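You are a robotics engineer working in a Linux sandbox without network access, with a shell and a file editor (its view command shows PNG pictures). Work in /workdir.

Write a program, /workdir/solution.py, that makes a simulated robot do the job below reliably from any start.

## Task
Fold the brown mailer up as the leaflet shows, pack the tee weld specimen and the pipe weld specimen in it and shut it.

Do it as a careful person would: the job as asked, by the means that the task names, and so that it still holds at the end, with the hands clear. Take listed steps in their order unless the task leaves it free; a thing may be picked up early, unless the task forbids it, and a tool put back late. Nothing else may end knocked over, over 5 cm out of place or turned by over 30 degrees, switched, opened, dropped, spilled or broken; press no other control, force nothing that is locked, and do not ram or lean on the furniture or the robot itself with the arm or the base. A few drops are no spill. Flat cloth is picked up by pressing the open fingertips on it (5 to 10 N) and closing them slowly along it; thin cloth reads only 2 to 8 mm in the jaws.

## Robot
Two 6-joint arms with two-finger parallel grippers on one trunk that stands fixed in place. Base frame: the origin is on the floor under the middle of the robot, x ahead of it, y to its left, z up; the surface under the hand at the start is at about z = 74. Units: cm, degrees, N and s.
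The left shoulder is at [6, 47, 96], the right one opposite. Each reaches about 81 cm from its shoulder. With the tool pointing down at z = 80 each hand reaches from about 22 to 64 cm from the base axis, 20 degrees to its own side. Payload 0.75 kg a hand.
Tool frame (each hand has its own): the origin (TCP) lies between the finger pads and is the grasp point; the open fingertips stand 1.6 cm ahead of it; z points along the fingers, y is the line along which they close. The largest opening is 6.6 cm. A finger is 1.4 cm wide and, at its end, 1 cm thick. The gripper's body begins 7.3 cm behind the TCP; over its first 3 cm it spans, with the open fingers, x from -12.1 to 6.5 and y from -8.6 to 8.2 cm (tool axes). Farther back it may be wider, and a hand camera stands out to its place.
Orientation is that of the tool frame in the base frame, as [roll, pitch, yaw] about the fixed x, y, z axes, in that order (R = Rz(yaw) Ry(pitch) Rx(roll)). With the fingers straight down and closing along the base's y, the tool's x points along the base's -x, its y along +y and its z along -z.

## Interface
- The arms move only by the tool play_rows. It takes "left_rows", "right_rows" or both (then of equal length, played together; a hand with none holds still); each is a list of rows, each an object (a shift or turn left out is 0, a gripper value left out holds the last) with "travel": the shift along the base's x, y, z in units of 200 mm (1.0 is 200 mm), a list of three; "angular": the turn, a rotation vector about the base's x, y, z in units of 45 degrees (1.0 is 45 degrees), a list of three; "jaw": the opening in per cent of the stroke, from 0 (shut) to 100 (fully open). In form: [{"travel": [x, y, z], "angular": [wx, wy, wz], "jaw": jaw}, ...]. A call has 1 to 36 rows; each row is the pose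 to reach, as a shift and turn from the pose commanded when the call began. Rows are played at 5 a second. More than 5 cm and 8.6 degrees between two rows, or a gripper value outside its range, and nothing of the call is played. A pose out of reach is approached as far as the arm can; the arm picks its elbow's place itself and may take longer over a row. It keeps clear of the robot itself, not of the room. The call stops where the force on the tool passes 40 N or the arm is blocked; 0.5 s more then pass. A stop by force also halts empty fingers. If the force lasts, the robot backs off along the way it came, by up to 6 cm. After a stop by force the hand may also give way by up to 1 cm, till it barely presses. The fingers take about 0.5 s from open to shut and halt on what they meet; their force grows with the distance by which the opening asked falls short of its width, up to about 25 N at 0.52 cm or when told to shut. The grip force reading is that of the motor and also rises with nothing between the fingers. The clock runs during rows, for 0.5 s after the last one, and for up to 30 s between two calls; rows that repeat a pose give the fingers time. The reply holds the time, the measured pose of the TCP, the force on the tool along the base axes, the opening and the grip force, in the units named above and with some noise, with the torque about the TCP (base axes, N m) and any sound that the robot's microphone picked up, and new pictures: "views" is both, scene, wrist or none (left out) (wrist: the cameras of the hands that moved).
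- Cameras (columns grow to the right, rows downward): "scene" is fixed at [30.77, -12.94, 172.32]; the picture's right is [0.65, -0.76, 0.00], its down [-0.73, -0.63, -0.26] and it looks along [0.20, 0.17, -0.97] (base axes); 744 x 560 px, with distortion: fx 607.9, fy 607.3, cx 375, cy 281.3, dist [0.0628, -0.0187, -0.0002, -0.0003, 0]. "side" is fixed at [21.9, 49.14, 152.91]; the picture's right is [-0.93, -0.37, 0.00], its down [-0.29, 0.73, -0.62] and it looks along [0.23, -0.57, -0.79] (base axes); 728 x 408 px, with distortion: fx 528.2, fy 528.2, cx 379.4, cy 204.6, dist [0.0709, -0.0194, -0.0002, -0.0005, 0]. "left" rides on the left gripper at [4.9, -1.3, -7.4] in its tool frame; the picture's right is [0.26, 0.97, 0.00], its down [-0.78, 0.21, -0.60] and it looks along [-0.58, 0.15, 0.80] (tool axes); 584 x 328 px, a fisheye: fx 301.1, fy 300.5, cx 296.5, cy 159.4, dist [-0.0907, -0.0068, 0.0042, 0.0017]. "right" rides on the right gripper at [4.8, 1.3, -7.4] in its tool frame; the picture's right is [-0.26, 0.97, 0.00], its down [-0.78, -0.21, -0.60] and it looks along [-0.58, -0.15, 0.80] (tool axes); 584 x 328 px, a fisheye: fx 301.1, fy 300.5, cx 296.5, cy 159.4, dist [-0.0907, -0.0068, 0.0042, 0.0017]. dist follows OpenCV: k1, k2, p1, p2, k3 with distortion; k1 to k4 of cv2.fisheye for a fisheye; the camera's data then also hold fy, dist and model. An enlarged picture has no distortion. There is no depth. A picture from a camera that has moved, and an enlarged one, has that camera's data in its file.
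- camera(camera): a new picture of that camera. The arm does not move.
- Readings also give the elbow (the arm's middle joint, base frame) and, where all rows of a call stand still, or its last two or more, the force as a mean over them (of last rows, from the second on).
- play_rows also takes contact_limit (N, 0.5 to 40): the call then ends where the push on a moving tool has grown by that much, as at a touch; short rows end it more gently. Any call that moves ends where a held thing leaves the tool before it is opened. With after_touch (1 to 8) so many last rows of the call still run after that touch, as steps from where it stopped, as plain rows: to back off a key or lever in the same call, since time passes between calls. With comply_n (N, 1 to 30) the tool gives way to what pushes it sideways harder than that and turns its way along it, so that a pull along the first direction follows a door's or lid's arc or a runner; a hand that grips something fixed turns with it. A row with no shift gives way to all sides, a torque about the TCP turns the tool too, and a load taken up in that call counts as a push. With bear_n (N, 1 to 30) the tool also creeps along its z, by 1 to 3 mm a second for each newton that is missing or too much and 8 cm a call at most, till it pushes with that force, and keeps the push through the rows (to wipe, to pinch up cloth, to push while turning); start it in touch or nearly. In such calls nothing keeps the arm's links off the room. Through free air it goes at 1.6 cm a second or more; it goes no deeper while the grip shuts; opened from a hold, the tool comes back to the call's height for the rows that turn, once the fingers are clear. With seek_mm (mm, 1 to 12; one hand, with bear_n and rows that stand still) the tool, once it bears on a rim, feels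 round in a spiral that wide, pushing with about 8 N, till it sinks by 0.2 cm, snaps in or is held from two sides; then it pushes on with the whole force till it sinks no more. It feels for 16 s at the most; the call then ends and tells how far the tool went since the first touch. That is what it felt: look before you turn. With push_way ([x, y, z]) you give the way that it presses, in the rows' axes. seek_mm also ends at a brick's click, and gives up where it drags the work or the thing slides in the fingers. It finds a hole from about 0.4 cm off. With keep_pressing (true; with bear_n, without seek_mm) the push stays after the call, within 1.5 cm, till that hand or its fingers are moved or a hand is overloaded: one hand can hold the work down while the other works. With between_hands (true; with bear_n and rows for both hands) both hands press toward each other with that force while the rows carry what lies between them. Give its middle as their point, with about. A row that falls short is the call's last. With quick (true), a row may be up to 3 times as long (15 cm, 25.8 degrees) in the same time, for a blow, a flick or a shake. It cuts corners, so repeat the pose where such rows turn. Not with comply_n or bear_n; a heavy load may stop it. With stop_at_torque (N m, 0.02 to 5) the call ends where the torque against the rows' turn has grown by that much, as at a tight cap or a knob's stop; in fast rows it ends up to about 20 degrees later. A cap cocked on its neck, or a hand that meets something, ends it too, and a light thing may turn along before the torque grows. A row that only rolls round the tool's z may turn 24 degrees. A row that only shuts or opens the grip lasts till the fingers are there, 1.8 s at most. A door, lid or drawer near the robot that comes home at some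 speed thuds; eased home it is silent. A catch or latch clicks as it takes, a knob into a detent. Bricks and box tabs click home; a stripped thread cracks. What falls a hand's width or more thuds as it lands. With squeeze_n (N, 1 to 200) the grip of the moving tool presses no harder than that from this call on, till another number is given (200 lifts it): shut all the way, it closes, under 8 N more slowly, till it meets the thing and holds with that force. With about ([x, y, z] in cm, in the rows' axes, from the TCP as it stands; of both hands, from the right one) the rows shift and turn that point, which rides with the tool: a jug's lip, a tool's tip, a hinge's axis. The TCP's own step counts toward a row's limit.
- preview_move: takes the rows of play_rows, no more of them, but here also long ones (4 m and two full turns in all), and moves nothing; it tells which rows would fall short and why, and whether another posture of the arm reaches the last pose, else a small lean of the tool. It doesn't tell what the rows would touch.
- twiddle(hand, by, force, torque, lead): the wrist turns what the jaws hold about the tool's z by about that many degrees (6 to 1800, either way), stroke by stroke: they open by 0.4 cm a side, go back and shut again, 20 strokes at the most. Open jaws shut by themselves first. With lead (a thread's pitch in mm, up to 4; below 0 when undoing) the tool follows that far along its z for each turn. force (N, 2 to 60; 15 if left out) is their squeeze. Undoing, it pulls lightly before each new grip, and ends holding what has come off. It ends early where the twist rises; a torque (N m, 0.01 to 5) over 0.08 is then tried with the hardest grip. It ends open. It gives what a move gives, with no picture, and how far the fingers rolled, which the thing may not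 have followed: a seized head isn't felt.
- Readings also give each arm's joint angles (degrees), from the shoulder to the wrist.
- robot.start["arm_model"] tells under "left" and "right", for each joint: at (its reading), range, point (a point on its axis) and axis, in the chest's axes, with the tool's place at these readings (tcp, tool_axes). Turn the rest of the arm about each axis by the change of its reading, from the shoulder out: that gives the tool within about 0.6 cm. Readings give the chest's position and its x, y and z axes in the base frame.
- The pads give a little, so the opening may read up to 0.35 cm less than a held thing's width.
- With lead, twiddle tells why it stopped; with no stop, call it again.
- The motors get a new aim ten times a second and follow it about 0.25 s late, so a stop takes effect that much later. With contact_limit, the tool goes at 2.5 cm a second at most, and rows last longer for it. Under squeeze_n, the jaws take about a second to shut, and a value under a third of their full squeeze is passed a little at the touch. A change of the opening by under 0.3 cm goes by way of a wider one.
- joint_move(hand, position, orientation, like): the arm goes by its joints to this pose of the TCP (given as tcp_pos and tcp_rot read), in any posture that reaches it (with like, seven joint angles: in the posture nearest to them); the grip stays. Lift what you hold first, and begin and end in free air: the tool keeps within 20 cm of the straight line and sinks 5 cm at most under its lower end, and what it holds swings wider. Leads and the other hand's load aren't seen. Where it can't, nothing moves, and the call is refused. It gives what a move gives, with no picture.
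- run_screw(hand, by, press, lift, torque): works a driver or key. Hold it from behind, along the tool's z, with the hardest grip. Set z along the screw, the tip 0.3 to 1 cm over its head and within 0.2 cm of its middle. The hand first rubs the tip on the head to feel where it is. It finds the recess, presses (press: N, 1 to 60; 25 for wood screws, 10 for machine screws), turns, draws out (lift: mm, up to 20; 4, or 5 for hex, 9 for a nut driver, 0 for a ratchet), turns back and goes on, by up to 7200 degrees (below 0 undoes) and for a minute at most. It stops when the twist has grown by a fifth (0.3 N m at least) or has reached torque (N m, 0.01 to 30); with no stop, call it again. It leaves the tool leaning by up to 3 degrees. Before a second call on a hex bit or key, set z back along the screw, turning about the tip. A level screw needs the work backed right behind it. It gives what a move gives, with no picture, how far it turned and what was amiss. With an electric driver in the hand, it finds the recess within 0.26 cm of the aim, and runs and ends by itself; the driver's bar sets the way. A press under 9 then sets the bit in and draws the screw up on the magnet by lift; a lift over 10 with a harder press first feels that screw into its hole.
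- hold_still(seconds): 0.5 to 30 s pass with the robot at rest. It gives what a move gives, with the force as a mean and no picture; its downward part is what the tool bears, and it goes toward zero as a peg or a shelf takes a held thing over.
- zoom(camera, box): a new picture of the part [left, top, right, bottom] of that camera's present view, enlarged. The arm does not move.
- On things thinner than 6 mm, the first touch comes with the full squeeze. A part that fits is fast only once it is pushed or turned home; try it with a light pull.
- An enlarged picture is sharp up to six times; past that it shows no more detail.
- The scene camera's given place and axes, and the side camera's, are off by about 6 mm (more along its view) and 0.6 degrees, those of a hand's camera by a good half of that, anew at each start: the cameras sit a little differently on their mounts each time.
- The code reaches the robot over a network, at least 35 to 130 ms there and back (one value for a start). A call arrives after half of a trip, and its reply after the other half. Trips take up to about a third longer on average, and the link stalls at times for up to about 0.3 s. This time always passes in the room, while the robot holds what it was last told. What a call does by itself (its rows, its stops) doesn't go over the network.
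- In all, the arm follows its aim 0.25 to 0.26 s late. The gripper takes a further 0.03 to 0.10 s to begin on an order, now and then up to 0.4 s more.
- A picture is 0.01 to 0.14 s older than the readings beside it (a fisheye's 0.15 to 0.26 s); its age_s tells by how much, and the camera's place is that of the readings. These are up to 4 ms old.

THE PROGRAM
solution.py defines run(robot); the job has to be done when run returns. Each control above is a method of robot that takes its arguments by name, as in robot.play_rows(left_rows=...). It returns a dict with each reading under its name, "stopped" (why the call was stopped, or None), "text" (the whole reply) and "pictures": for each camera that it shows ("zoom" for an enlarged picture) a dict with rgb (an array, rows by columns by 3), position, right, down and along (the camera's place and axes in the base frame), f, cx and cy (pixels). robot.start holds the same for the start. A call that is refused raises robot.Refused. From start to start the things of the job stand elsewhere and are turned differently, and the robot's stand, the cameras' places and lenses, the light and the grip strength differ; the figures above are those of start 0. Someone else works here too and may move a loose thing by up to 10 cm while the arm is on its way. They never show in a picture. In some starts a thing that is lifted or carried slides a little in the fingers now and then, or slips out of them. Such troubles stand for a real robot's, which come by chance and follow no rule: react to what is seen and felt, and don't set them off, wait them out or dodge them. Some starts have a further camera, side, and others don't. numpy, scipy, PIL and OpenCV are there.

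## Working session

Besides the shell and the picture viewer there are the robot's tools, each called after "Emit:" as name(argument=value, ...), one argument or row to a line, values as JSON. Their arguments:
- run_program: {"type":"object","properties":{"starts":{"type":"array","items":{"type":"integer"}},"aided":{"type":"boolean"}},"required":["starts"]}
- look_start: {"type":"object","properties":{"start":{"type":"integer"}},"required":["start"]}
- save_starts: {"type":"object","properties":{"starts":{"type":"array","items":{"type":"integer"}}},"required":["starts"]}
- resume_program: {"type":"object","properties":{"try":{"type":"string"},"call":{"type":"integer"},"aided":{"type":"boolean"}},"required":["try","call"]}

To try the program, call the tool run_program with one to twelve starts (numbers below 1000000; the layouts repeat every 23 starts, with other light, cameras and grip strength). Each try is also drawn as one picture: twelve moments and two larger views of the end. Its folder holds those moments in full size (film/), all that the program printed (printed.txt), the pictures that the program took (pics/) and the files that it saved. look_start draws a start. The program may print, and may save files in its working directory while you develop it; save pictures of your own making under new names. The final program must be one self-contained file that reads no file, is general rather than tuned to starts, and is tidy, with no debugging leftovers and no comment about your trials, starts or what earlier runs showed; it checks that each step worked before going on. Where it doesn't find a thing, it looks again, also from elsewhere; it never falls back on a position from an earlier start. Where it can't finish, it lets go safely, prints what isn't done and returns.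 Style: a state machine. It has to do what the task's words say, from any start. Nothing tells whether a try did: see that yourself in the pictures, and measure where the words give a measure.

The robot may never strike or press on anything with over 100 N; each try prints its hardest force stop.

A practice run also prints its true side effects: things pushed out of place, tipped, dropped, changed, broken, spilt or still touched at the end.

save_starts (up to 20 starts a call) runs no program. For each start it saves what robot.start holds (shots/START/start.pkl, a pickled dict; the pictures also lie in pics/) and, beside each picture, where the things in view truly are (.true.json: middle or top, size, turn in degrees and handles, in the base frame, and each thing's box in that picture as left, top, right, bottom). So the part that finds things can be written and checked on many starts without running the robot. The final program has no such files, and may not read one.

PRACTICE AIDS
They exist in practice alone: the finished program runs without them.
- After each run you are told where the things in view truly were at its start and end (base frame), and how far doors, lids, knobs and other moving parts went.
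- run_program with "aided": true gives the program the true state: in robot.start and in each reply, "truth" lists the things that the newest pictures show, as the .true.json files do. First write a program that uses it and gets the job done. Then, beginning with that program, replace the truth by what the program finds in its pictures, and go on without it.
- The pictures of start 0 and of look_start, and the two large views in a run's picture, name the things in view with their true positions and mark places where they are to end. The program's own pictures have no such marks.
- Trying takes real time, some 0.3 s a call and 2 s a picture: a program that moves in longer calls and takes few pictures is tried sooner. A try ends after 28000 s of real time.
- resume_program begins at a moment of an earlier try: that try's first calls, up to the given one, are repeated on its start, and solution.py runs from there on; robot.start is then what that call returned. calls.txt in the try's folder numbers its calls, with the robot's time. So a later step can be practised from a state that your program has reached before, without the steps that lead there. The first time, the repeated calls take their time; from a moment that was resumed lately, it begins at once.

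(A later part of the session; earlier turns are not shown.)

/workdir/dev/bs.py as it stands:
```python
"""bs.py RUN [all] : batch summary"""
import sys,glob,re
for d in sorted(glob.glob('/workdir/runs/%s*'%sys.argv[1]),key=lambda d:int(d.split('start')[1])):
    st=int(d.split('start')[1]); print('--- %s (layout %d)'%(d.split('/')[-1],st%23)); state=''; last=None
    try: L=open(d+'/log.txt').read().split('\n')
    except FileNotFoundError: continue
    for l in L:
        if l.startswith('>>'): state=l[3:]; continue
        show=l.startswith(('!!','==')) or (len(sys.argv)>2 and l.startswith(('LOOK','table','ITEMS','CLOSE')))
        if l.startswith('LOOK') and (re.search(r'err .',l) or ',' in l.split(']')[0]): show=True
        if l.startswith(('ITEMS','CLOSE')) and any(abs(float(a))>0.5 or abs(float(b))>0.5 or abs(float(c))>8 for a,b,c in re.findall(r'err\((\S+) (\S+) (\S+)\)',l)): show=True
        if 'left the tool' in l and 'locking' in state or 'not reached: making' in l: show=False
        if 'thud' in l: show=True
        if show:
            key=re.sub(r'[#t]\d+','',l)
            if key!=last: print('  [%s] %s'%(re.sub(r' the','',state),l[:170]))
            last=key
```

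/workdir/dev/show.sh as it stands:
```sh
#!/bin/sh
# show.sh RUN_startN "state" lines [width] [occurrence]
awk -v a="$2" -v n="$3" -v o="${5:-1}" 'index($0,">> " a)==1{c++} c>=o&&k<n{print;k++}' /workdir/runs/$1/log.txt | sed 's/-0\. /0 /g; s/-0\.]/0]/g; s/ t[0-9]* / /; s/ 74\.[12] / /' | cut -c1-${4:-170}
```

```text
truly, parts that move: brown mailer left wall top turns from 90 (shut) to 0 (open) degrees: -0 at the start, -0.8 to 98.9 on the way, 81.7 at the end; brown mailer left outer wall turns from 90 (shut) to 0 (open) degrees: -0 at the start, -0.1 to 90.3 on the way, 89.6 at the end; brown mailer left inner wall turns from 90 (shut) to 0 (open) degrees: -0 at the start, -0 to 110.7 on the way, 97.6 at the end; brown mailer left front ear turns from 90 (shut) to 0 (open) degrees: -0 at the start, -17 to 150.8 on the way, 89.4 at the end; brown mailer left back ear turns from 90 (shut) to 0 (open) degrees: 0 at the start, -29 to 143.7 on the way, 89.5 at the end; brown mailer right inner wall turns from 90 (shut) to 0 (open) degrees: -0 at the start, -0 to 100.6 on the way, 94.2 at the end; brown mailer right wall top turns from 90 (shut) to 0 (open) degrees: -0 at the start, -0 to 98.9 on the way, 85.1 at the end; brown mailer right back ear turns from 90 (shut) to 0 (open) degrees: 0 at the start, -29 to 144.3 on the way, 89.5 at the end

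start 129: the program ran to its end; ended at 1175 s after 528 calls; force stops 0; side effects: none; picture: runs/066_start129/film.png
truly, at the start (base frame, cm): brown mailer middle [36.5, -0.2, 74.1], turned -88.0 degrees; tee weld specimen middle [54.1, -17.2, 74.8], turned -37.0 degrees; brown mailer inside top [36.9, -0.2, 74.3], turned -88.0 degrees; pipe weld specimen middle [53.1, 17.1, 74.8], turned 166.0 degrees; brown mailer left outer wall middle [36.0, 12.1, 74.1], turned to -0.0 degrees (shut 90.0, open 0.0); brown mailer left front ear middle [28.1, 10.8, 74.1], turned to -0.0 degrees (shut 90.0, open 0.0); brown mailer left wall top middle [35.9, 15.4, 74.1], turned to -0.0 degrees (shut 90.0, open 0.0); brown mailer right inner wall middle [37.3, -18.9, 74.1], turned to -0.0 degrees (shut 90.0, open 0.0); brown mailer right wall top middle [37.1, -15.7, 74.1], turned to -0.0 degrees (shut 90.0, open 0.0); brown mailer left inner wall middle [35.8, 18.6, 74.1], turned to -0.0 degrees (shut 90.0, open 0.0); brown mailer right outer wall middle [37.0, -12.5, 74.1], turned to -0.0 degrees (shut 90.0, open 0.0); brown mailer left back ear middle [44.0, 11.4, 74.1], turned to 0.0 degrees (shut 90.0, open 0.0); brown mailer front wall middle [28.5, -0.5, 74.1], turned to -0.0 degrees (shut 90.0, open 0.0); brown mailer right front ear middle [29.0, -11.7, 74.1], turned to -0.0 degrees (shut 90.0, open 0.0); brown mailer right back ear middle [44.9, -11.1, 74.1], turned to 0.0 degrees (shut 90.0, open 0.0); brown mailer back wall middle [44.6, 0.2, 74.1], turned to -0.0 degrees (shut 90.0, open 0.0)
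truly, at the end (base frame, cm): brown mailer middle [37.0, 1.8, 74.1], turned -86.0 degrees; tee weld specimen middle [36.3, -1.6, 75.1], turned -85.0 degrees; brown mailer inside top [37.4, 1.8, 74.3], turned -86.0 degrees; pipe weld specimen middle [36.1, 5.1, 75.1], turned 151.0 degrees; brown mailer left wall top middle [36.3, 10.8, 80.1], turned to 81.9 degrees (shut 90.0, open 0.0); brown mailer right wall top middle [37.6, -7.2, 80.1], turned to 83.3 degrees (shut 90.0, open 0.0); brown mailer left outer wall middle [36.3, 11.1, 77.1], turned to 89.6 degrees (shut 90.0, open 0.0); brown mailer left front ear middle [33.4, 10.5, 77.0], turned to 89.4 degrees (shut 90.0, open 0.0); brown mailer left inner wall middle [36.3, 10.4, 77.3], turned to 97.4 degrees (shut 90.0, open 0.0); brown mailer left lid wing middle [36.5, 9.6, 77.7], turned to 99.4 degrees (shut 90.0, open 0.0); brown mailer left back ear middle [39.1, 11.0, 76.9], turned to 89.5 degrees (shut 90.0, open 0.0); brown mailer right front ear middle [34.7, -7.4, 77.0], turned to 89.4 degrees (shut 90.0, open 0.0); brown mailer right outer wall middle [37.6, -7.6, 77.1], turned to 89.6 degrees (shut 90.0, open 0.0); brown mailer right inner wall middle [37.6, -6.9, 77.3], turned to 96.0 degrees (shut 90.0, open 0.0); brown mailer right lid wing middle [37.7, -6.3, 77.7], turned to 94.0 degrees (shut 90.0, open 0.0); brown mailer right back ear middle [40.4, -7.0, 76.9], turned to 89.5 degrees (shut 90.0, open 0.0)
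truly, parts that move: brown mailer left outer wall turns from 90 (shut) to 0 (open) degrees: -0 at the start, -0.1 to 90.3 on the way, 89.6 at the end; brown mailer left front ear turns from 90 (shut) to 0 (open) degrees: -0 at the start, -17 to 148 on the way, 89.4 at the end; brown mailer left wall top turns from 90 (shut) to 0 (open) degrees: -0 at the start, -0.7 to 98.7 on the way, 81.9 at the end; brown mailer right inner wall turns from 90 (shut) to 0 (open) degrees: -0 at the start, -0 to 109.6 on the way, 96 at the end; brown mailer right wall top turns from 90 (shut) to 0 (open) degrees: -0 at the start, -0 to 98.9 on the way, 83.3 at the end; brown mailer left inner wall turns from 90 (shut) to 0 (open) degrees: -0 at the start, -0 to 109.5 on the way, 97.4 at the end; brown mailer right outer wall turns from 90 (shut) to 0 (open) degrees: -0 at the start, -0.1 to 90.4 on the way, 89.6 at the end; brown mailer left back ear turns from 90 (shut) to 0 (open) degrees: 0 at the start, -31.4 to 144.5 on the way, 89.5 at the end

start 131: the program ran to its end; ended at 1184 s after 528 calls; force stops 0; side effects: none; picture: runs/066_start131/film.png
truly, at the start (base frame, cm): brown mailer middle [31.3, 6.4, 74.1], turned -100.0 degrees; tee weld specimen middle [47.8, -19.8, 74.8], turned 165.0 degrees; brown mailer inside top [31.7, 6.3, 74.3], turned -100.0 degrees; pipe weld specimen middle [54.7, 38.2, 74.8], turned 22.0 degrees; brown mailer right back ear middle [37.1, -6.0, 74.1], turned to 0.0 degrees (shut 90.0, open 0.0); brown mailer right outer wall middle [29.1, -5.7, 74.1], turned to -0.0 degrees (shut 90.0, open 0.0); brown mailer right wall top middle [28.5, -8.9, 74.1], turned to -0.0 degrees (shut 90.0, open 0.0);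 brown mailer right inner wall middle [28.0, -12.1, 74.1], turned to -0.0 degrees (shut 90.0, open 0.0); brown mailer right lid wing middle [45.3, -6.6, 74.1], turned to 0.0 degrees (shut 90.0, open 0.0); brown mailer back wall middle [39.3, 5.0, 74.1], turned to -0.0 degrees (shut 90.0, open 0.0); brown mailer right front ear middle [21.5, -3.3, 74.1], turned to -0.0 degrees (shut 90.0, open 0.0); brown mailer left inner wall middle [34.6, 24.9, 74.1], turned to -0.0 degrees (shut 90.0, open 0.0); brown mailer left wall top middle [34.0, 21.8, 74.1], turned to -0.0 degrees (shut 90.0, open 0.0); brown mailer lid middle [47.1, 3.6, 74.1], turned to -0.0 degrees (shut 90.0, open 0.0); brown mailer left back ear middle [41.1, 16.1, 74.1], turned to 0.0 degrees (shut 90.0, open 0.0); brown mailer left outer wall middle [33.4, 18.5, 74.1], turned to -0.0 degrees (shut 90.0, open 0.0)
truly, at the end (base frame, cm): brown mailer middle [38.3, -0.4, 74.1], turned -89.0 degrees; tee weld specimen middle [38.5, -3.5, 75.1], turned 93.0 degrees; brown mailer inside top [38.7, -0.4, 74.3], turned -89.0 degrees; pipe weld specimen middle [37.3, 2.8, 75.1], turned -13.0 degrees; brown mailer right wall top middle [38.5, -9.4, 80.1], turned to 83.3 degrees (shut 90.0, open 0.0); brown mailer left wall top middle [38.1, 8.6, 80.1], turned to 82.0 degrees (shut 90.0, open 0.0); brown mailer right front ear middle [35.6, -9.5, 77.0], turned to 89.4 degrees (shut 90.0, open 0.0); brown mailer left front ear middle [35.2, 8.6, 77.0], turned to 89.4 degrees (shut 90.0, open 0.0); brown mailer right outer wall middle [38.5, -9.7, 77.1], turned to 89.6 degrees (shut 90.0, open 0.0); brown mailer left outer wall middle [38.1, 9.0, 77.1], turned to 89.6 degrees (shut 90.0, open 0.0); brown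 mailer right inner wall middle [38.5, -9.0, 77.3], turned to 95.9 degrees (shut 90.0, open 0.0); brown mailer left lid wing middle [38.2, 7.9, 77.7], turned to 89.0 degrees (shut 90.0, open 0.0); brown mailer left inner wall middle [38.1, 8.3, 77.3], turned to 97.2 degrees (shut 90.0, open 0.0); brown mailer right lid wing middle [38.6, -8.2, 77.7], turned to 100.1 degrees (shut 90.0, open 0.0); brown mailer left back ear middle [40.9, 8.7, 76.9], turned to 89.5 degrees (shut 90.0, open 0.0); brown mailer right back ear middle [41.4, -9.3, 76.9], turned to 89.5 degrees (shut 90.0, open 0.0)
truly, parts that move: brown mailer right back ear turns from 90 (shut) to 0 (open) degrees: 0 at the start, -33.5 to 143.8 on the way, 89.5 at the end; brown mailer right outer wall turns from 90 (shut) to 0 (open) degrees: -0 at the start, -0.1 to 90.4 on the way, 89.6 at the end; brown mailer right wall top turns from 90 (shut) to 0 (open) degrees: -0 at the start, -0 to 99.2 on the way, 83.3 at the end; brown mailer right inner wall turns from 90 (shut) to 0 (open) degrees: -0 at the start, -0 to 110.5 on the way, 95.9 at the end; brown mailer right lid wing turns from 90 (shut) to 0 (open) degrees: 0 at the start, -14.9 to 169.3 on the way, 100.1 at the end; brown mailer back wall turns from 90 (shut) to 0 (open) degrees: -0 at the start, -0 to 149.6 on the way, 91.2 at the end; brown mailer right front ear turns from 90 (shut) to 0 (open) degrees: -0 at the start, -20.8 to 149 on the way, 89.4 at the end; brown mailer left inner wall turns from 90 (shut) to 0 (open) degrees: -0 at the start, -0 to 102.9 on the way, 97.2 at the end

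start 132: the program ran to its end; ended at 1301 s after 567 calls; force stops 0; side effects: none; picture: runs/066_start132/film.png
truly, at the start (base frame, cm): brown mailer middle [32.0, 1.5, 74.1], turned -92.0 degrees; tee weld specimen middle [46.1, -19.8, 74.8], turned 7.0 degrees; brown mailer inside top [32.4, 1.4, 74.3], turned -92.0 degrees; pipe weld specimen middle [53.6, 18.7, 74.8], turned -102.0 degrees; brown mailer right wall top middle [31.5, -14.1, 74.1], turned to -0.0 degrees (shut 90.0, open 0.0); brown mailer right inner wall middle [31.3, -17.3, 74.1], turned to -0.0 degrees (shut 90.0, open 0.0); brown mailer right outer wall middle [31.6, -10.8, 74.1], turned to -0.0 degrees (shut 90.0, open 0.0); brown mailer right back ear middle [39.6, -10.1, 74.1], turned to 0.0 degrees (shut 90.0, open 0.0); brown mailer right front ear middle [23.7, -9.5, 74.1], turned to -0.0 degrees (shut 90.0, open 0.0); brown mailer right lid wing middle [47.7, -9.4, 74.1], turned to 0.0 degrees (shut 90.0, open 0.0); brown mailer back wall middle [40.1, 1.2, 74.1], turned to -0.0 degrees (shut 90.0, open 0.0); brown mailer front wall middle [23.9, 1.7, 74.1], turned to 0.0 degrees (shut 90.0, open 0.0); brown mailer lid middle [48.0, 0.9, 74.1], turned to -0.0 degrees (shut 90.0, open 0.0); brown mailer tuck flap middle [55.6, 0.6, 74.1], turned to -0.0 degrees (shut 90.0, open 0.0); brown mailer left back ear middle [40.3, 12.4, 74.1], turned to 0.0 degrees (shut 90.0, open 0.0); brown mailer left outer wall middle [32.4, 13.8, 74.1], turned to -0.0 degrees (shut 90.0, open 0.0)
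truly, at the end (base frame, cm): brown mailer middle [37.6, 0.4, 74.1], turned -91.0 degrees; tee weld specimen middle [36.8, -2.9, 75.1], turned -90.0 degrees; brown mailer inside top [38.0, 0.4, 74.3], turned -91.0 degrees; pipe weld specimen middle [37.0, 3.6, 75.1], turned -118.0 degrees; brown mailer left wall top middle [37.7, 9.4, 80.1], turned to 85.0 degrees (shut 90.0, open 0.0); brown mailer right wall top middle [37.5, -8.7, 80.1], turned to 83.1 degrees (shut 90.0, open 0.0); brown mailer left front ear middle [34.8, 9.4, 77.0], turned to 89.4 degrees (shut 90.0, open 0.0); brown mailer left outer wall middle [37.7, 9.7, 77.1], turned to 89.5 degrees (shut 90.0, open 0.0); brown mailer right front ear middle [34.6, -8.6, 77.0], turned to 89.4 degrees (shut 90.0, open 0.0); brown mailer left inner wall middle [37.7, 9.0, 77.2], turned to 94.2 degrees (shut 90.0, open 0.0); brown mailer right outer wall middle [37.5, -9.0, 77.1], turned to 89.6 degrees (shut 90.0, open 0.0); brown mailer left lid wing middle [37.8, 8.3, 77.7], turned to 96.3 degrees (shut 90.0, open 0.0); brown mailer right inner wall middle [37.6, -8.3, 77.3], turned to 96.1 degrees (shut 90.0, open 0.0); brown mailer right lid wing middle [37.7, -7.5, 77.7], turned to 99.3 degrees (shut 90.0, open 0.0); brown mailer left back ear middle [40.5, 9.3, 76.9], turned to 89.5 degrees (shut 90.0, open 0.0); brown mailer right back ear middle [40.4, -8.7, 76.9], turned to 89.5 degrees (shut 90.0, open 0.0)
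truly, parts that move: brown mailer right wall top turns from 90 (shut) to 0 (open) degrees: -0 at the start, -0 to 98.7 on the way, 83.1 at the end; brown mailer right inner wall turns from 90 (shut) to 0 (open) degrees: -0 at the start, -0 to 110.6 on the way, 96.1 at the end; brown mailer right outer wall turns from 90 (shut) to 0 (open) degrees: -0 at the start, -0 to 90.4 on the way, 89.6 at the end; brown mailer right back ear turns from 90 (shut) to 0 (open) degrees: 0 at the start, -32.7 to 143.7 on the way, 89.5 at the end; brown mailer right front ear turns from 90 (shut) to 0 (open) degrees: -0 at the start, -18 to 149.4 on the way, 89.4 at the end; brown mailer right lid wing turns from 90 (shut) to 0 (open) degrees: 0 at the start, -15 to 167.9 on the way, 99.3 at the end; brown mailer back wall turns from 90 (shut) to 0 (open) degrees: -0 at the start, -0 to 149.4 on the way, 91.3 at the end; brown mailer front wall turns from 90 (shut) to 0 (open) degrees: 0 at the start, 0 to 143.6 on the way, 89.1 at the end

start 134: the program ran to its end; ended at 1206 s after 563 calls; force stops 0; side effects: none; picture: runs/066_start134/film.png
truly, at the start (base frame, cm): brown mailer middle [30.4, -4.3, 74.1], turned -79.0 degrees; tee weld specimen middle [57.7, -27.1, 74.8], turned 175.0 degrees; brown mailer inside top [30.8, -4.3, 74.3], turned -79.0 degrees; pipe weld specimen middle [58.2, 26.0, 74.8], turned 164.0 degrees; brown mailer right inner wall middle [34.0, -22.8, 74.1], turned to -0.0 degrees (shut 90.0, open 0.0); brown mailer right wall top middle [33.4, -19.6, 74.1], turned to -0.0 degrees (shut 90.0, open 0.0); brown mailer right outer wall middle [32.8, -16.4, 74.1], turned to -0.0 degrees (shut 90.0, open 0.0); brown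 mailer right back ear middle [40.4, -13.9, 74.1], turned to 0.0 degrees (shut 90.0, open 0.0); brown mailer right front ear middle [24.8, -16.9, 74.1], turned to -0.0 degrees (shut 90.0, open 0.0); brown mailer right lid wing middle [48.2, -11.4, 74.1], turned to 0.0 degrees (shut 90.0, open 0.0); brown mailer back wall middle [38.4, -2.8, 74.1], turned to -0.0 degrees (shut 90.0, open 0.0); brown mailer front wall middle [22.5, -5.9, 74.1], turned to -0.0 degrees (shut 90.0, open 0.0); brown mailer lid middle [46.2, -1.3, 74.1], turned to -0.0 degrees (shut 90.0, open 0.0); brown mailer tuck flap middle [53.6, 0.2, 74.1], turned to -0.0 degrees (shut 90.0, open 0.0); brown mailer left back ear middle [36.1, 8.2, 74.1], turned to 0.0 degrees (shut 90.0, open 0.0); brown mailer left outer wall middle [28.1, 7.7, 74.1], turned to -0.0 degrees (shut 90.0, open 0.0)
truly, at the end (base frame, cm): brown mailer middle [37.4, -0.9, 74.1], turned -91.0 degrees; tee weld specimen middle [57.7, -27.1, 74.8], turned 175.0 degrees; brown mailer inside top [37.8, -0.9, 74.3], turned -91.0 degrees; pipe weld specimen middle [52.5, 26.0, 74.8], turned 164.0 degrees; brown mailer left inner wall middle [37.8, 15.8, 80.0], turned to 1.0 degrees (shut 90.0, open 0.0); brown mailer right lid wing middle [43.7, -11.4, 85.0], turned to 4.6 degrees (shut 90.0, open 0.0); brown mailer left lid wing middle [44.3, 9.3, 85.0], turned to 0.6 degrees (shut 90.0, open 0.0); brown mailer right wall top middle [37.1, -13.8, 79.1], turned to 44.0 degrees (shut 90.0, open 0.0); brown mailer right inner wall middle [37.1, -11.1, 80.3], turned to 67.0 degrees (shut 90.0, open 0.0); brown mailer left wall top middle [37.8, 13.4, 78.0], turned to 1.0 degrees (shut 90.0, open 0.0); brown mailer tuck flap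 middle [45.2, -1.1, 92.4], turned to 0.0 degrees (shut 90.0, open 0.0); brown mailer right outer wall middle [37.1, -12.1, 76.5], turned to 51.6 degrees (shut 90.0, open 0.0); brown mailer right front ear middle [34.1, -9.8, 77.1], turned to 89.3 degrees (shut 90.0, open 0.0); brown mailer left front ear middle [34.5, 8.3, 77.1], turned to 85.7 degrees (shut 90.0, open 0.0); brown mailer left outer wall middle [37.7, 10.8, 76.0], turned to 37.9 degrees (shut 90.0, open 0.0); brown mailer right back ear middle [40.5, -10.2, 77.3], turned to 84.3 degrees (shut 90.0, open 0.0)
truly, parts that move: brown mailer right inner wall turns from 90 (shut) to 0 (open) degrees: -0 at the start, -0.1 to 112.3 on the way, 67 at the end; brown mailer right wall top turns from 90 (shut) to 0 (open) degrees: -0 at the start, -0 to 80 on the way, 44 at the end; brown mailer right outer wall turns from 90 (shut) to 0 (open) degrees: -0 at the start, -0.1 to 90.4 on the way, 51.6 at the end; brown mailer right back ear turns from 90 (shut) to 0 (open) degrees: 0 at the start, -11.7 to 143.4 on the way, 84.3 at the end; brown mailer right front ear turns from 90 (shut) to 0 (open) degrees: -0 at the start, -18.2 to 152.7 on the way, 89.3 at the end; brown mailer right lid wing turns from 90 (shut) to 0 (open) degrees: 0 at the start, -16.6 to 86.3 on the way, 4.6 at the end; brown mailer back wall turns from 90 (shut) to 0 (open) degrees: -0 at the start, -0 to 141.8 on the way, 81.7 at the end; brown mailer front wall turns from 90 (shut) to 0 (open) degrees: -0 at the start, -0 to 143.7 on the way, 86.1 at the end

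start 135: the program ran to its end; ended at 1263 s after 554 calls; force stops 1, the hardest at 40 N; side effects: none; picture: runs/066_start135/film.png
truly, at the start (base frame, cm): brown mailer middle [33.4, -0.6, 74.1], turned -79.0 degrees; tee weld specimen middle [50.9, -30.0, 74.8], turned -18.0 degrees; brown mailer inside top [33.8, -0.5, 74.3], turned -79.0 degrees; pipe weld specimen middle [54.5, 23.6, 74.8], turned 116.0 degrees; brown mailer right outer wall middle [35.8, -12.6, 74.1], turned to -0.0 degrees (shut 90.0, open 0.0); brown mailer left outer wall middle [30.9, 11.5, 74.1], turned to -0.0 degrees (shut 90.0, open 0.0); brown mailer right front ear middle [27.8, -13.2, 74.1], turned to -0.0 degrees (shut 90.0, open 0.0); brown mailer right wall top middle [36.5, -15.8, 74.1], turned to -0.0 degrees (shut 90.0, open 0.0); brown mailer left back ear middle [38.9, 12.0, 74.1], turned to 0.0 degrees (shut 90.0, open 0.0); brown mailer left wall top middle [30.3, 14.7, 74.1], turned to -0.0 degrees (shut 90.0, open 0.0); brown mailer right inner wall middle [37.1, -19.0, 74.1], turned to -0.0 degrees (shut 90.0, open 0.0); brown mailer left inner wall middle [29.6, 17.8, 74.1], turned to -0.0 degrees (shut 90.0, open 0.0); brown mailer left front ear middle [23.3, 8.9, 74.1], turned to -0.0 degrees (shut 90.0, open 0.0); brown mailer right back ear middle [43.4, -10.0, 74.1], turned to 0.0 degrees (shut 90.0, open 0.0); brown mailer back wall middle [41.3, 1.0, 74.1], turned to -0.0 degrees (shut 90.0, open 0.0); brown mailer front wall middle [25.5, -2.2, 74.1], turned to 0.0 degrees (shut 90.0, open 0.0)
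truly, at the end (base frame, cm): brown mailer middle [36.8, -0.4, 74.1], turned -89.0 degrees; tee weld specimen middle [36.1, -4.0, 75.1], turned -89.0 degrees; brown mailer inside top [37.2, -0.4, 74.3], turned -89.0 degrees; pipe weld specimen middle [36.1, 2.9, 75.1], turned 103.0 degrees; brown mailer left wall top middle [36.7, 8.6, 80.1], turned to 83.9 degrees (shut 90.0, open 0.0); brown mailer right wall top middle [37.0, -9.5, 80.1], turned to 79.8 degrees (shut 90.0, open 0.0); brown mailer left front ear middle [33.7, 8.5, 77.0], turned to 89.4 degrees (shut 90.0, open 0.0); brown mailer left outer wall middle [36.7, 8.9, 77.1], turned to 89.6 degrees (shut 90.0, open 0.0); brown mailer left inner wall middle [36.7, 8.2, 77.3], turned to 95.4 degrees (shut 90.0, open 0.0); brown mailer left lid wing middle [36.8, 7.6, 77.7], turned to 94.9 degrees (shut 90.0, open 0.0); brown mailer right front ear middle [34.0, -9.5, 77.0], turned to 89.4 degrees (shut 90.0, open 0.0); brown mailer right outer wall middle [37.0, -9.8, 77.1], turned to 89.6 degrees (shut 90.0, open 0.0); brown mailer left back ear middle [39.5, 8.6, 76.9], turned to 89.5 degrees (shut 90.0, open 0.0); brown mailer right inner wall middle [37.0, -9.1, 77.3], turned to 99.4 degrees (shut 90.0, open 0.0); brown mailer right lid wing middle [37.1, -8.4, 77.7], turned to 94.9 degrees (shut 90.0, open 0.0); brown mailer right back ear middle [39.8, -9.4, 76.9], turned to 89.5 degrees (shut 90.0, open 0.0)
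truly, parts that move: brown mailer right outer wall turns from 90 (shut) to 0 (open) degrees: -0 at the start, -0.1 to 90.3 on the way, 89.6 at the end; brown mailer left outer wall turns from 90 (shut) to 0 (open) degrees: -0 at the start, -0.2 to 90.4 on the way, 89.6 at the end; brown mailer right front ear turns from 90 (shut) to 0 (open) degrees: -0 at the start, -15.4 to 152.9 on the way, 89.4 at the end; brown mailer right wall top turns from 90 (shut) to 0 (open) degrees: -0 at the start, -0 to 98.8 on the way, 79.8 at the end; brown mailer left back ear turns from 90 (shut) to 0 (open) degrees: 0 at the start, -33.9 to 141.6 on the way, 89.5 at the end; brown mailer left wall top turns from 90 (shut) to 0 (open) degrees: -0 at the start, -0.7 to 98.9 on the way, 83.9 at the end; brown mailer right inner wall turns from 90 (shut) to 0 (open) degrees: -0 at the start, -0 to 110.4 on the way, 99.4 at the end; brown mailer left inner wall turns from 90 (shut) to 0 (open) degrees: -0 at the start, -0.1 to 101.3 on the way, 95.4 at the end

start 136: the program ran to its end; ended at 1288 s after 575 calls; force stops 1, the hardest at 40 N; side effects: none; picture: runs/066_start136/film.png
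truly, at the start (base frame, cm): brown mailer middle [35.1, -12.9, 74.1], turned -73.0 degrees; tee weld specimen middle [52.8, -26.3, 74.8], turned -75.0 degrees; brown mailer inside top [35.5, -12.8, 74.3], turned -73.0 degrees; pipe weld specimen middle [49.8, 17.4, 74.8], turned 12.0 degrees; brown mailer left wall top middle [30.6, 2.0, 74.1], turned to -0.0 degrees (shut 90.0, open 0.0); brown mailer left outer wall middle [31.5, -1.1, 74.1], turned to -0.0 degrees (shut 90.0, open 0.0); brown mailer left back ear middle [39.5, 0.2, 74.1], turned to 0.0 degrees (shut 90.0, open 0.0); brown mailer left inner wall middle [29.7, 5.1, 74.1], turned to -0.0 degrees (shut 90.0, open 0.0); brown mailer left lid wing middle [47.5, 1.7, 74.1], turned to 0.0 degrees (shut 90.0, open 0.0); brown mailer left front ear middle [24.2, -4.5, 74.1], turned to -0.0 degrees (shut 90.0, open 0.0); brown mailer right outer wall middle [38.7, -24.7, 74.1], turned to -0.0 degrees (shut 90.0, open 0.0); brown mailer right front ear middle [30.8, -26.0, 74.1], turned to -0.0 degrees (shut 90.0, open 0.0); brown mailer right wall top middle [39.7, -27.8, 74.1], turned to -0.0 degrees (shut 90.0, open 0.0); brown mailer back wall middle [42.9, -10.6, 74.1], turned to -0.0 degrees (shut 90.0, open 0.0); brown mailer right back ear middle [46.0, -21.4, 74.1], turned to 0.0 degrees (shut 90.0, open 0.0); brown mailer right inner wall middle [40.6, -30.9, 74.1], turned to -0.0 degrees (shut 90.0, open 0.0)
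truly, at the end (base frame, cm): brown mailer middle [37.5, 0.5, 74.1], turned -89.0 degrees; tee weld specimen middle [36.6, -2.8, 75.1], turned -90.0 degrees; brown mailer inside top [37.9, 0.5, 74.3], turned -89.0 degrees; pipe weld specimen middle [36.5, 4.1, 75.1], turned -3.0 degrees; brown mailer left wall top middle [37.4, 9.6, 80.1], turned to 81.9 degrees (shut 90.0, open 0.0); brown mailer right wall top middle [37.6, -8.5, 80.1], turned to 82.7 degrees (shut 90.0, open 0.0); brown mailer left front ear middle [34.5, 9.5, 77.0], turned to 89.4 degrees (shut 90.0, open 0.0); brown mailer left outer wall middle [37.4, 9.9, 77.1], turned to 89.6 degrees (shut 90.0, open 0.0); brown mailer left inner wall middle [37.4, 9.2, 77.3], turned to 97.4 degrees (shut 90.0, open 0.0); brown mailer left lid wing middle [37.6, 8.3, 77.7], turned to 101.9 degrees (shut 90.0, open 0.0); brown mailer right front ear middle [34.7, -8.5, 77.0], turned to 89.4 degrees (shut 90.0, open 0.0); brown mailer right outer wall middle [37.6, -8.8, 77.1], turned to 89.6 degrees (shut 90.0, open 0.0); brown mailer right inner wall middle [37.6, -8.1, 77.3], turned to 96.5 degrees (shut 90.0, open 0.0); brown mailer left back ear middle [40.3, 9.6, 76.9], turned to 89.5 degrees (shut 90.0, open 0.0); brown mailer right lid wing middle [37.7, -7.5, 77.7], turned to 93.6 degrees (shut 90.0, open 0.0); brown mailer right back ear middle [40.4, -8.4, 76.9], turned to 89.5 degrees (shut 90.0, open 0.0)
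truly, parts that move: brown mailer left wall top turns from 90 (shut) to 0 (open) degrees: -0 at the start, -0.8 to 98.5 on the way, 81.9 at the end; brown mailer left outer wall turns from 90 (shut) to 0 (open) degrees: -0 at the start, -0.1 to 90 on the way, 89.6 at the end; brown mailer left back ear turns from 90 (shut) to 0 (open) degrees: 0 at the start, -27.9 to 143.4 on the way, 89.5 at the end; brown mailer left inner wall turns from 90 (shut) to 0 (open) degrees: -0 at the start, -0 to 109.1 on the way, 97.4 at the end; brown mailer left lid wing turns from 90 (shut) to 0 (open) degrees: 0 at the start, 0 to 172 on the way, 101.9 at the end; brown mailer left front ear turns from 90 (shut) to 0 (open) degrees: -0 at the start, -17.9 to 151.5 on the way, 89.4 at the end; brown mailer right outer wall turns from 90 (shut) to 0 (open) degrees: -0 at the start, -0.1 to 90.4 on the way, 89.6 at the end; brown mailer right front ear turns from 90 (shut) to 0 (open) degrees: -0 at the start, -17.9 to 147.8 on the way, 89.4 at the end
```

```bash
cd /workdir; python3 dev/bs.py 066 | grep -v "shutting lid.*held thing left" | cut -c1-175 | awk '!s[substr($0,1,70)]++'
```

```text
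--- 066_start117 (layout 2)
  [sliding #469 t1024] LOOK #483 q[0.65] (35.4 0.2 -90)  | err wingL+8
  [shutting lid #483 t1051] LOOK #514 q[0.62] (35.7 0.6 -89) lid=87 tuck=89 | err wingL+8
  [shutting lid #483 t1051] == DONE t1111 {'lid': 91.2, 'tuck': 88.4, 'front': 89.1, 'back': 91.3}
--- 066_start118 (layout 3)
  [squaring blank #91 t140] !! not reached: squaring the blank
  [raising a wing #118 t181] !! not reached: raising a wing
  [folding front wall #223 t381] LOOK #241 q[0.57] (38.2 2.0 -88) floor=0 front=82 | err fearR-5
  [folding front wall #223 t381] !! not reached: folding the front wall
  [sliding #535 t1146] LOOK #549 q[0.72] (35.9 0.2 -89)  | err wingL+15
  [shutting lid #549 t1178] LOOK #579 q[0.71] (36.3 0.7 -88) lid=92 tuck=93 | err tuck+5 wingL+10
  [shutting lid #549 t1178] == DONE t1239 {'lid': 91.6, 'tuck': 87.9, 'front': 89.4, 'back': 91.0}
--- 066_start120 (layout 5)
  [squaring blank #107 t177] !! not reached: squaring the blank
  [raising a wing #144 t241] !! not reached: raising a wing
  [folding front wall #232 t421] !! not reached: folding the front wall
  [locking left side #396 t880] LOOK #421 q[0.59] (36.7 0.2 -91) outerL=88 innerL=85 | err innerL-13
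  [packing tee specimen #421 t944] LOOK #448 q[0.59] (36.7 0.2 -91)  | err innerL-13
  [packing pipe specimen #448 t996] LOOK #477 q[0.61] (36.6 0.2 -91)  | err innerL-13
  [folding right wing #477 t1046] LOOK #498 q[0.59] (36.9 0.1 -91) wingR=100 | err innerL-13
  [folding left wing #498 t1096] LOOK #519 q[0.6] (37.2 0.1 -91) wingL=102 | err innerL-13
  [folding tuck flap #519 t1145] LOOK #532 q[0.65] (38.4 -0.2 -92) tuck=48 | err innerL-13
  [sliding #532 t1181] LOOK #543 q[0.72] (36.1 -0.2 -91)  | err wingR+15 innerL-13
  [shutting lid #543 t1210] LOOK #574 q[0.63] (36.7 0.2 -89) lid=85 tuck=100 | err lid-6 tuck+12 wingR+13 innerL-13
  [shutting lid #543 t1210] == DONE t1272 {'lid': 91.4, 'tuck': 88.2, 'front': 89.1, 'back': 91.3}
--- 066_start121 (layout 6)
  [squaring blank #91 t146] !! not reached: squaring the blank
  [packing tee specimen #358 t807] CLOSE #364 err(9 9 9) none
  [packing tee specimen #358 t807] !! trouble: the tee specimen is not where it was seen @ ['pack', 'pick']
  [packing tee specimen #358 t807] !! not reached: packing the tee specimen
  [packing tee specimen #403 t903] CLOSE #409 err(9 9 9) none
  [packing tee specimen #403 t903] !! trouble: the tee specimen is not where it was seen @ ['pack', 'pick']
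  [packing tee specimen #403 t903] !! not reached: packing the tee specimen
  [packing tee specimen #436 t973] CLOSE #442 err(9 9 9) none
  [packing tee specimen #436 t973] !! trouble: the tee specimen is not where it was seen @ ['pack', 'pick']
  [packing tee specimen #436 t973] !! not reached: packing the tee specimen
  [packing tee specimen #469 t1030] CLOSE #475 err(9 9 9) none
  [packing tee specimen #469 t1030] !! trouble: the tee specimen is not where it was seen @ ['pack', 'pick']
  [packing tee specimen #469 t1030] !! not reached: packing the tee specimen
  [packing tee specimen #502 t1084] CLOSE #508 err(9 9 9) none
  [packing tee specimen #502 t1084] !! trouble: the tee specimen is not where it was seen @ ['pack', 'pick']
  [packing tee specimen #502 t1084] !! not reached: packing the tee specimen
  [packing tee specimen #535 t1148] CLOSE #541 err(9 9 9) none
  [packing tee specimen #535 t1148] !! trouble: the tee specimen is not where it was seen @ ['pack', 'pick']
  [packing tee specimen #535 t1148] !! not reached: packing the tee specimen
  [packing tee specimen #535 t1148] == GAVE UP it did not work in 6 tries packing the tee specimen
--- 066_start122 (layout 7)
  [making room #75 t110] !! #89 stopped in row 5 (right hand): the force on the tool passed its limit at 40 N (the reading []
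  [making room #75 t110] !! trouble: stopped in row 5 (right hand): the force on the tool passed its limit at 40 N (the readings are from @ ['clear', 'stow']
  [squaring blank #101 t155] !! not reached: squaring the blank
  [raising a wing #126 t200] !! not reached: raising a wing
  [sliding #521 t1107] LOOK #533 q[0.69] (35.5 0.0 -90)  | err wingL+13
  [shutting lid #533 t1132] LOOK #563 q[0.68] (35.7 0.7 -90) lid=90 tuck=86 | err wingL+10
  [shutting lid #533 t1132] == DONE t1194 {'lid': 91.3, 'tuck': 88.2, 'front': 89.1, 'back': 91.3}
--- 066_start124 (layout 9)
  [locking left side #311 t697] LOOK #337 q[0.65] (38.3 -0.1 -92) outerL=90 innerL=86 | err topL+12 innerL-12
  [packing tee specimen #337 t758] LOOK #364 q[0.66] (38.2 -0.1 -92)  | err topL+12 innerL-12
  [packing pipe specimen #364 t806] LOOK #392 q[0.68] (38.2 -0.1 -93)  | err topL+12 innerL-12
  [folding right wing #392 t858] LOOK #413 q[0.68] (38.6 0.1 -93) wingR=93 | err topL+12 innerL-12
  [sliding #413 t911] LOOK #426 q[0.69] (35.8 0.1 -90)  | err topL+12 innerL-12
  [folding left wing #426 t944] LOOK #446 q[0.71] (36.3 0.1 -92) wingL=100 | err topL+12 innerL-12
  [folding tuck flap #446 t995] LOOK #461 q[0.71] (37.2 0.1 -93) tuck=49 | err innerL-12
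  [shutting lid #461 t1037] LOOK #496 q[0.75] (37.8 0.5 -91) lid=92 tuck=103 | err tuck+15 innerL-12
  [shutting lid #461 t1037] == DONE t1102 {'lid': 91.7, 'tuck': 87.8, 'front': 89.5, 'back': 91.0}
--- 066_start129 (layout 14)
  [packing pipe specimen #384 t836] !! #399 stopped in row 3 (left hand): the held thing left the tool; the commanded pose is now the  []
  [packing pipe specimen #384 t836] !! trouble: stopped in row 3 (left hand): the held thing left the tool; the commanded pose is now the measured o @ ['pack']
  [packing pipe specimen #384 t836] !! not reached: packing the pipe specimen
  [shutting lid #493 t1077] == DONE t1138 {'lid': 91.5, 'tuck': 88.0, 'front': 89.1, 'back': 91.1}
--- 066_start131 (layout 16)
  [folding front wall #176 t299] !! not reached: folding the front wall
  [locking left side #339 t752] LOOK #366 q[0.63] (37.2 0.2 -90) outerL=85 innerL=84 | err outerL-5 topL+13 innerL-14
  [packing tee specimen #366 t813] LOOK #396 q[0.63] (37.2 0.2 -90)  | err outerL-5 topL+13 innerL-14
  [folding right wing #426 t919] LOOK #445 q[0.64] (37.7 0.3 -90) wingR=101 | err outerL-5 topL+13 innerL-14
  [folding left wing #445 t968] LOOK #464 q[0.64] (38.6 0.1 -90) wingL=98 | err outerL-5 topL+13 innerL-14
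  [sliding #464 t1018] LOOK #478 q[0.63] (36.1 0.0 -90)  | err wingL+11 outerL-5 topL+13 innerL-14
  [folding tuck flap #478 t1047] LOOK #495 q[0.67] (37.4 -0.1 -91) tuck=48 | err wingL+9 outerL-5 topL+13 innerL-14
  [shutting lid #495 t1088] LOOK #526 q[0.68] (38.0 0.0 -88) lid=91 tuck=100 | err tuck+12 wingL+7 outerL-5 topL+13 innerL-14
  [shutting lid #495 t1088] == DONE t1147 {'lid': 91.4, 'tuck': 88.1, 'front': 89.2, 'back': 91.2}
--- 066_start132 (layout 17)
  [raising a wing #106 t167] !! not reached: raising a wing
  [folding front wall #197 t348] !! not reached: folding the front wall
  [packing tee specimen #381 t861] CLOSE #387 err(9 9 9) none
  [packing tee specimen #381 t861] !! trouble: the tee specimen is not where it was seen @ ['pack', 'pick']
  [packing tee specimen #381 t861] !! not reached: packing the tee specimen
  [shutting lid #534 t1201] == DONE t1265 {'lid': 91.3, 'tuck': 88.2, 'front': 89.1, 'back': 91.3}
--- 066_start134 (layout 19)
  [making room #75 t108] !! #87 stopped in row 3 (left hand): the held thing left the tool; the commanded pose is now the  []
  [making room #75 t108] !! trouble: stopped in row 3 (left hand): the held thing left the tool; the commanded pose is now the measured o @ ['clear', 'stow', 'pick']
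  [raising a wing #130 t198] !! not reached: raising a wing
  [folding front wall #239 t407] !! not reached: folding the front wall
  [locking right side #373 t790] !! not reached: locking the right side
  [locking right side #527 t1124] == GAVE UP it did not work in 5 tries locking the right side
--- 066_start135 (layout 20)
  [folding front wall #157 t276] !! #170 stopped in row 2 (left hand): the force on the tool passed its limit at 40 N (the readings []
  [folding front wall #157 t276] !! trouble: stopped in row 2 (left hand): the force on the tool passed its limit at 40 N (the readings are from  @ ['set_front']
  [folding front wall #157 t276] !! not reached: folding the front wall
  [locking right side #296 t666] LOOK #332 q[0.67] (37.9 0.3 -89) outerR=90 innerR=86 | err topR+17 innerR-16
  [locking right side #296 t666] !! not reached: locking the right side
  [locking right side #332 t749] LOOK #365 q[0.64] (38.0 0.1 -89) outerR=90 innerR=87 | err topR+12 innerR-12
  [locking left side #365 t817] LOOK #392 q[0.65] (38.2 0.1 -88) outerL=90 innerL=86 | err topR+12 innerR-12
  [packing tee specimen #392 t883] LOOK #421 q[0.67] (38.2 0.1 -88)  | err topR+12 innerR-12
  [packing pipe specimen #421 t940] CLOSE #424 pipe(54.8 23.8 0) m0.22 err(0.6 -0.2 0)
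  [packing pipe specimen #421 t940] CLOSE #427 pipe(54.8 23.8 0) m0.19 err(0.6 -0.2 0)
  [packing pipe specimen #421 t940] LOOK #447 q[0.67] (38.2 0.1 -88)  | err topR+12 innerR-12
  [folding right wing #447 t988] LOOK #467 q[0.65] (38.5 0.1 -87) wingR=95 | err topR+12 innerR-12
  [sliding #467 t1039] LOOK #481 q[0.69] (35.7 0.1 -89)  | err topR+12 innerR-12
  [folding left wing #481 t1068] LOOK #502 q[0.71] (36.0 0.1 -90) wingL=99 | err topR+12 innerR-12
  [folding tuck flap #502 t1117] LOOK #519 q[0.69] (36.4 -0.4 -90) tuck=49 | err topR+12 innerR-12
  [shutting lid #519 t1159] LOOK #552 q[0.78] (36.8 -0.2 -89) lid=92 tuck=85 | err topR+12 wingL+5
  [shutting lid #519 t1159] == DONE t1226 {'lid': 91.8, 'tuck': 87.8, 'front': 89.1, 'back': 90.9}
--- 066_start136 (layout 21)
  [squaring blank #91 t145] !! not reached: squaring the blank
  [raising a wing #119 t189] !! not reached: raising a wing
  [folding front wall #210 t365] !! not reached: folding the front wall
  [folding front wall #229 t416] !! #240 stopped in row 3 (left hand): the force on the tool passed its limit at 40 N (the readings []
  [folding front wall #229 t416] !! trouble: stopped in row 3 (left hand): the force on the tool passed its limit at 40 N (the readings are from  @ ['set_front']
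  [folding front wall #229 t416] LOOK #249 q[0.68] (42.1 -0.5 -79) floor=28 front=85 | err [-0.64 -0.11  0.01]
  [folding front wall #229 t416] !! not reached: folding the front wall
  [packing tee specimen #411 t911] CLOSE #417 err(9 9 9) none
  [shutting lid #543 t1192] LOOK #573 q[0.64] (37.7 0.3 -90) lid=87 tuck=89 | err lid-5
  [shutting lid #543 t1192] == DONE t1253 {'lid': 91.5, 'tuck': 88.1, 'front': 89.1, 'back': 91.2}
```

```bash
cd /workdir; dev/show.sh 066_start135 "folding the front wall" 16 200 1 | tail -12 | grep -v TEXT; dev/show.sh 066_start136 "folding the front wall" 28 200 1 | grep -v TEXT | tail -24;  dev/show.sh 066_start118 "folding the front wall" 13 200 1 | tail -9
```

```text
  set_front #163 r[2.8 -10.5 4.5] e[0.4 -0.1 0.1] g0.0 |
  set_front.sweep #164 r[2.1 -2.9 3.9] e[-0.3 -0.4 0.1] g0.0 | front=128
  set_front #165 l[-5. 3.1 0.9] e[0. 0. -0.3] g0.0 |
  set_front.sweep #166 r[1.7 -1.4 3.3] e[-0.7 -0.1 0.8] g0.0 | box(37.3 0.2 -91 0) fearR=-4 fearL=-4 front=138
  set_front #167 r[1.7 -1.3 3.1] e[-0.7 0. 1.] g0.0 (l F[11. 10. -6.] e[-0.1 0.1 -0.2]) | fearR=-6 fearL=-6
  set_front #169 l[-5.1 3.6 0.5] e[-0.1 0.5 0.7] g0.0 F25 | fearR=-14 fearL=-14 front=141
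!! #170 stopped in row 2 (left hand): the force on the tool passed its limit at 40 N (the readings []
  set_front.sweep #172 r[1.6 -1.3 3.6] e[0 0.1 0.] g0.0 | box(38.1 0.3 -90 0) fearR=-1 fearL=-1 front=131
!! trouble: stopped in row 2 (left hand): the force on the tool passed its limit at 40 N (the readings are from  @ ['set_front']
  withdraw #173 r[4.2 -1.6 13.] e[-0.3 0.2 0.] g2.0 | box(40.7 -0.3 -84 0) back=38 front=85
  withdraw #174 l[-7.5 3. 10.2] e[0.2 0 0] g2.0 |
  press #215 l[-4.6 3.2 0.6] e[0.4 0. 0.8] g0.0 |
  set_front #216 r[2.4 -10.3 4.6] e[0 0.1 0.1] g0.0 |
  set_front.sweep #217 r[2. -2.8 4.] e[-0.4 -0.3 0.2] g0.0 | front=130
  set_front #218 l[-5. 2.9 1.] e[0.1 -0.2 -0.2] g0.0 |
  set_front.sweep #219 r[1.8 -1.5 3.3] e[-0.6 -0.2 0.9] g0.0 | box(37.3 0.5 -90 0) fearL=-5 fearR=-5 front=140
  set_front #220 r[1.7 -1.3 3.2] e[-0.7 0. 1.1] g0.0 | fearL=-9 fearR=-9 front=142
  set_front #222 l[-5. 3.3 0.6] e[0.1 0.2 0.7] g0.0 F26 | fearL=-18 fearR=-18
  set_front.sweep #223 r[2.2 -8.1 4.8] e[-0.2 0.2 0.] g0.0 (l F[-9. -7. 13.] e[0.3 0.4 0.8]) | box(37.8 0.3 -90 0) fearL=-4 fearR=-4 front=86
  set_front #224 r[5.3 -8.2 13.7] e[-0.1 0.1 0] g0.0 l[-5. 3. 9.6] e[0. -0.1 -0.2] g0.0 |
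  look.travel #225 r[22. -4.3 19.] e[0. 0.1 0.] g6.6 l[-21.9 -4.4 19.1] e[0.1 0.2 0.1] g6.6 |
LOOK #229 q[0.55] (37.8 0.0 -90) floor=0 front=84 | err
!! not reached: folding the front wall
>> folding the front wall #229 t416
  hold_down #230 l[-4.7 3.1 12.] e[0. -0.1 0.] g0.0 |
  press #231 l[-4.6 3.3 1.5] e[0.1 0.1 0.1] g0.0 |
  press #233 l[-4.7 3.4 0.6] e[0.3 0.3 0.8] g0.0 |
  set_front #234 r[2.3 -8.3 5.1] e[-0.1 -0.1 0.] g0.0 |
  set_front.sweep #235 r[2.2 -2.9 3.9] e[-0.2 -0.3 0.1] g0.0 | front=131
  set_front #236 l[-5. 3.3 1.2] e[0. 0.1 -0.1] g0.0 |
  set_front.sweep #237 r[1.8 -1.3 3.2] e[-0.6 0. 0.7] g0.0 | box(38.8 0.6 -89 0) fearL=-8 fearR=-8 back=38 front=141
  set_front #238 r[1.8 -1.1 3.] e[-0.6 0.2 0.9] g0.0 | fearL=-11 fearR=-11
!! #240 stopped in row 3 (left hand): the force on the tool passed its limit at 40 N (the readings []
  set_front #242 l[-5.1 3.5 0.7] e[0. -0.1 0.] g0.0 | box(39.1 0.7 -88 0)
!! trouble: stopped in row 3 (left hand): the force on the tool passed its limit at 40 N (the readings are from  @ ['set_front']
  set_front #228 r[2.6 -10.5 4.4] e[0.2 -0.1 0] g0.0 |
  set_front.sweep #229 r[2.1 -3.1 4.] e[-0.3 -0.6 0.2] g0.0 | front=126
  set_front #230 l[-5.1 3. 1.1] e[-0.1 -0.1 -0.1] g0.0 |
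  set_front.sweep #231 r[1.9 -1.3 3.1] e[-0.5 0.1 0.6] g0.0 | box(38.1 2.0 -89 0) front=136
  set_front #232 r[1.9 -1.2 3.] e[-0.5 0.2 0.9] g0.0 | fearR=-3 fearL=-3
  set_front #234 l[-5.2 3.5 0.5] e[-0.2 0.3 0.7] g0.0 F23 | fearR=-8 fearL=-8 front=139
  set_front.sweep #235 r[2.3 -8.2 4.8] e[-0.1 0.1 0.1] g0.0 | box(38.5 1.7 -88 0) fearR=-1 fearL=-1 front=83
  set_front #236 r[5.3 -8.3 13.8] e[-0.1 0 0.] g0.0 l[-5. 3.3 9.7] e[0 0.1 -0.1] g0.0 |
  look.travel #237 r[21.9 -4.3 19.2] e[-0.1 0.1 0.2] g6.5 l[-22. -4.7 19.1] e[-0.1 -0.1 0.1] g6.6 |
```

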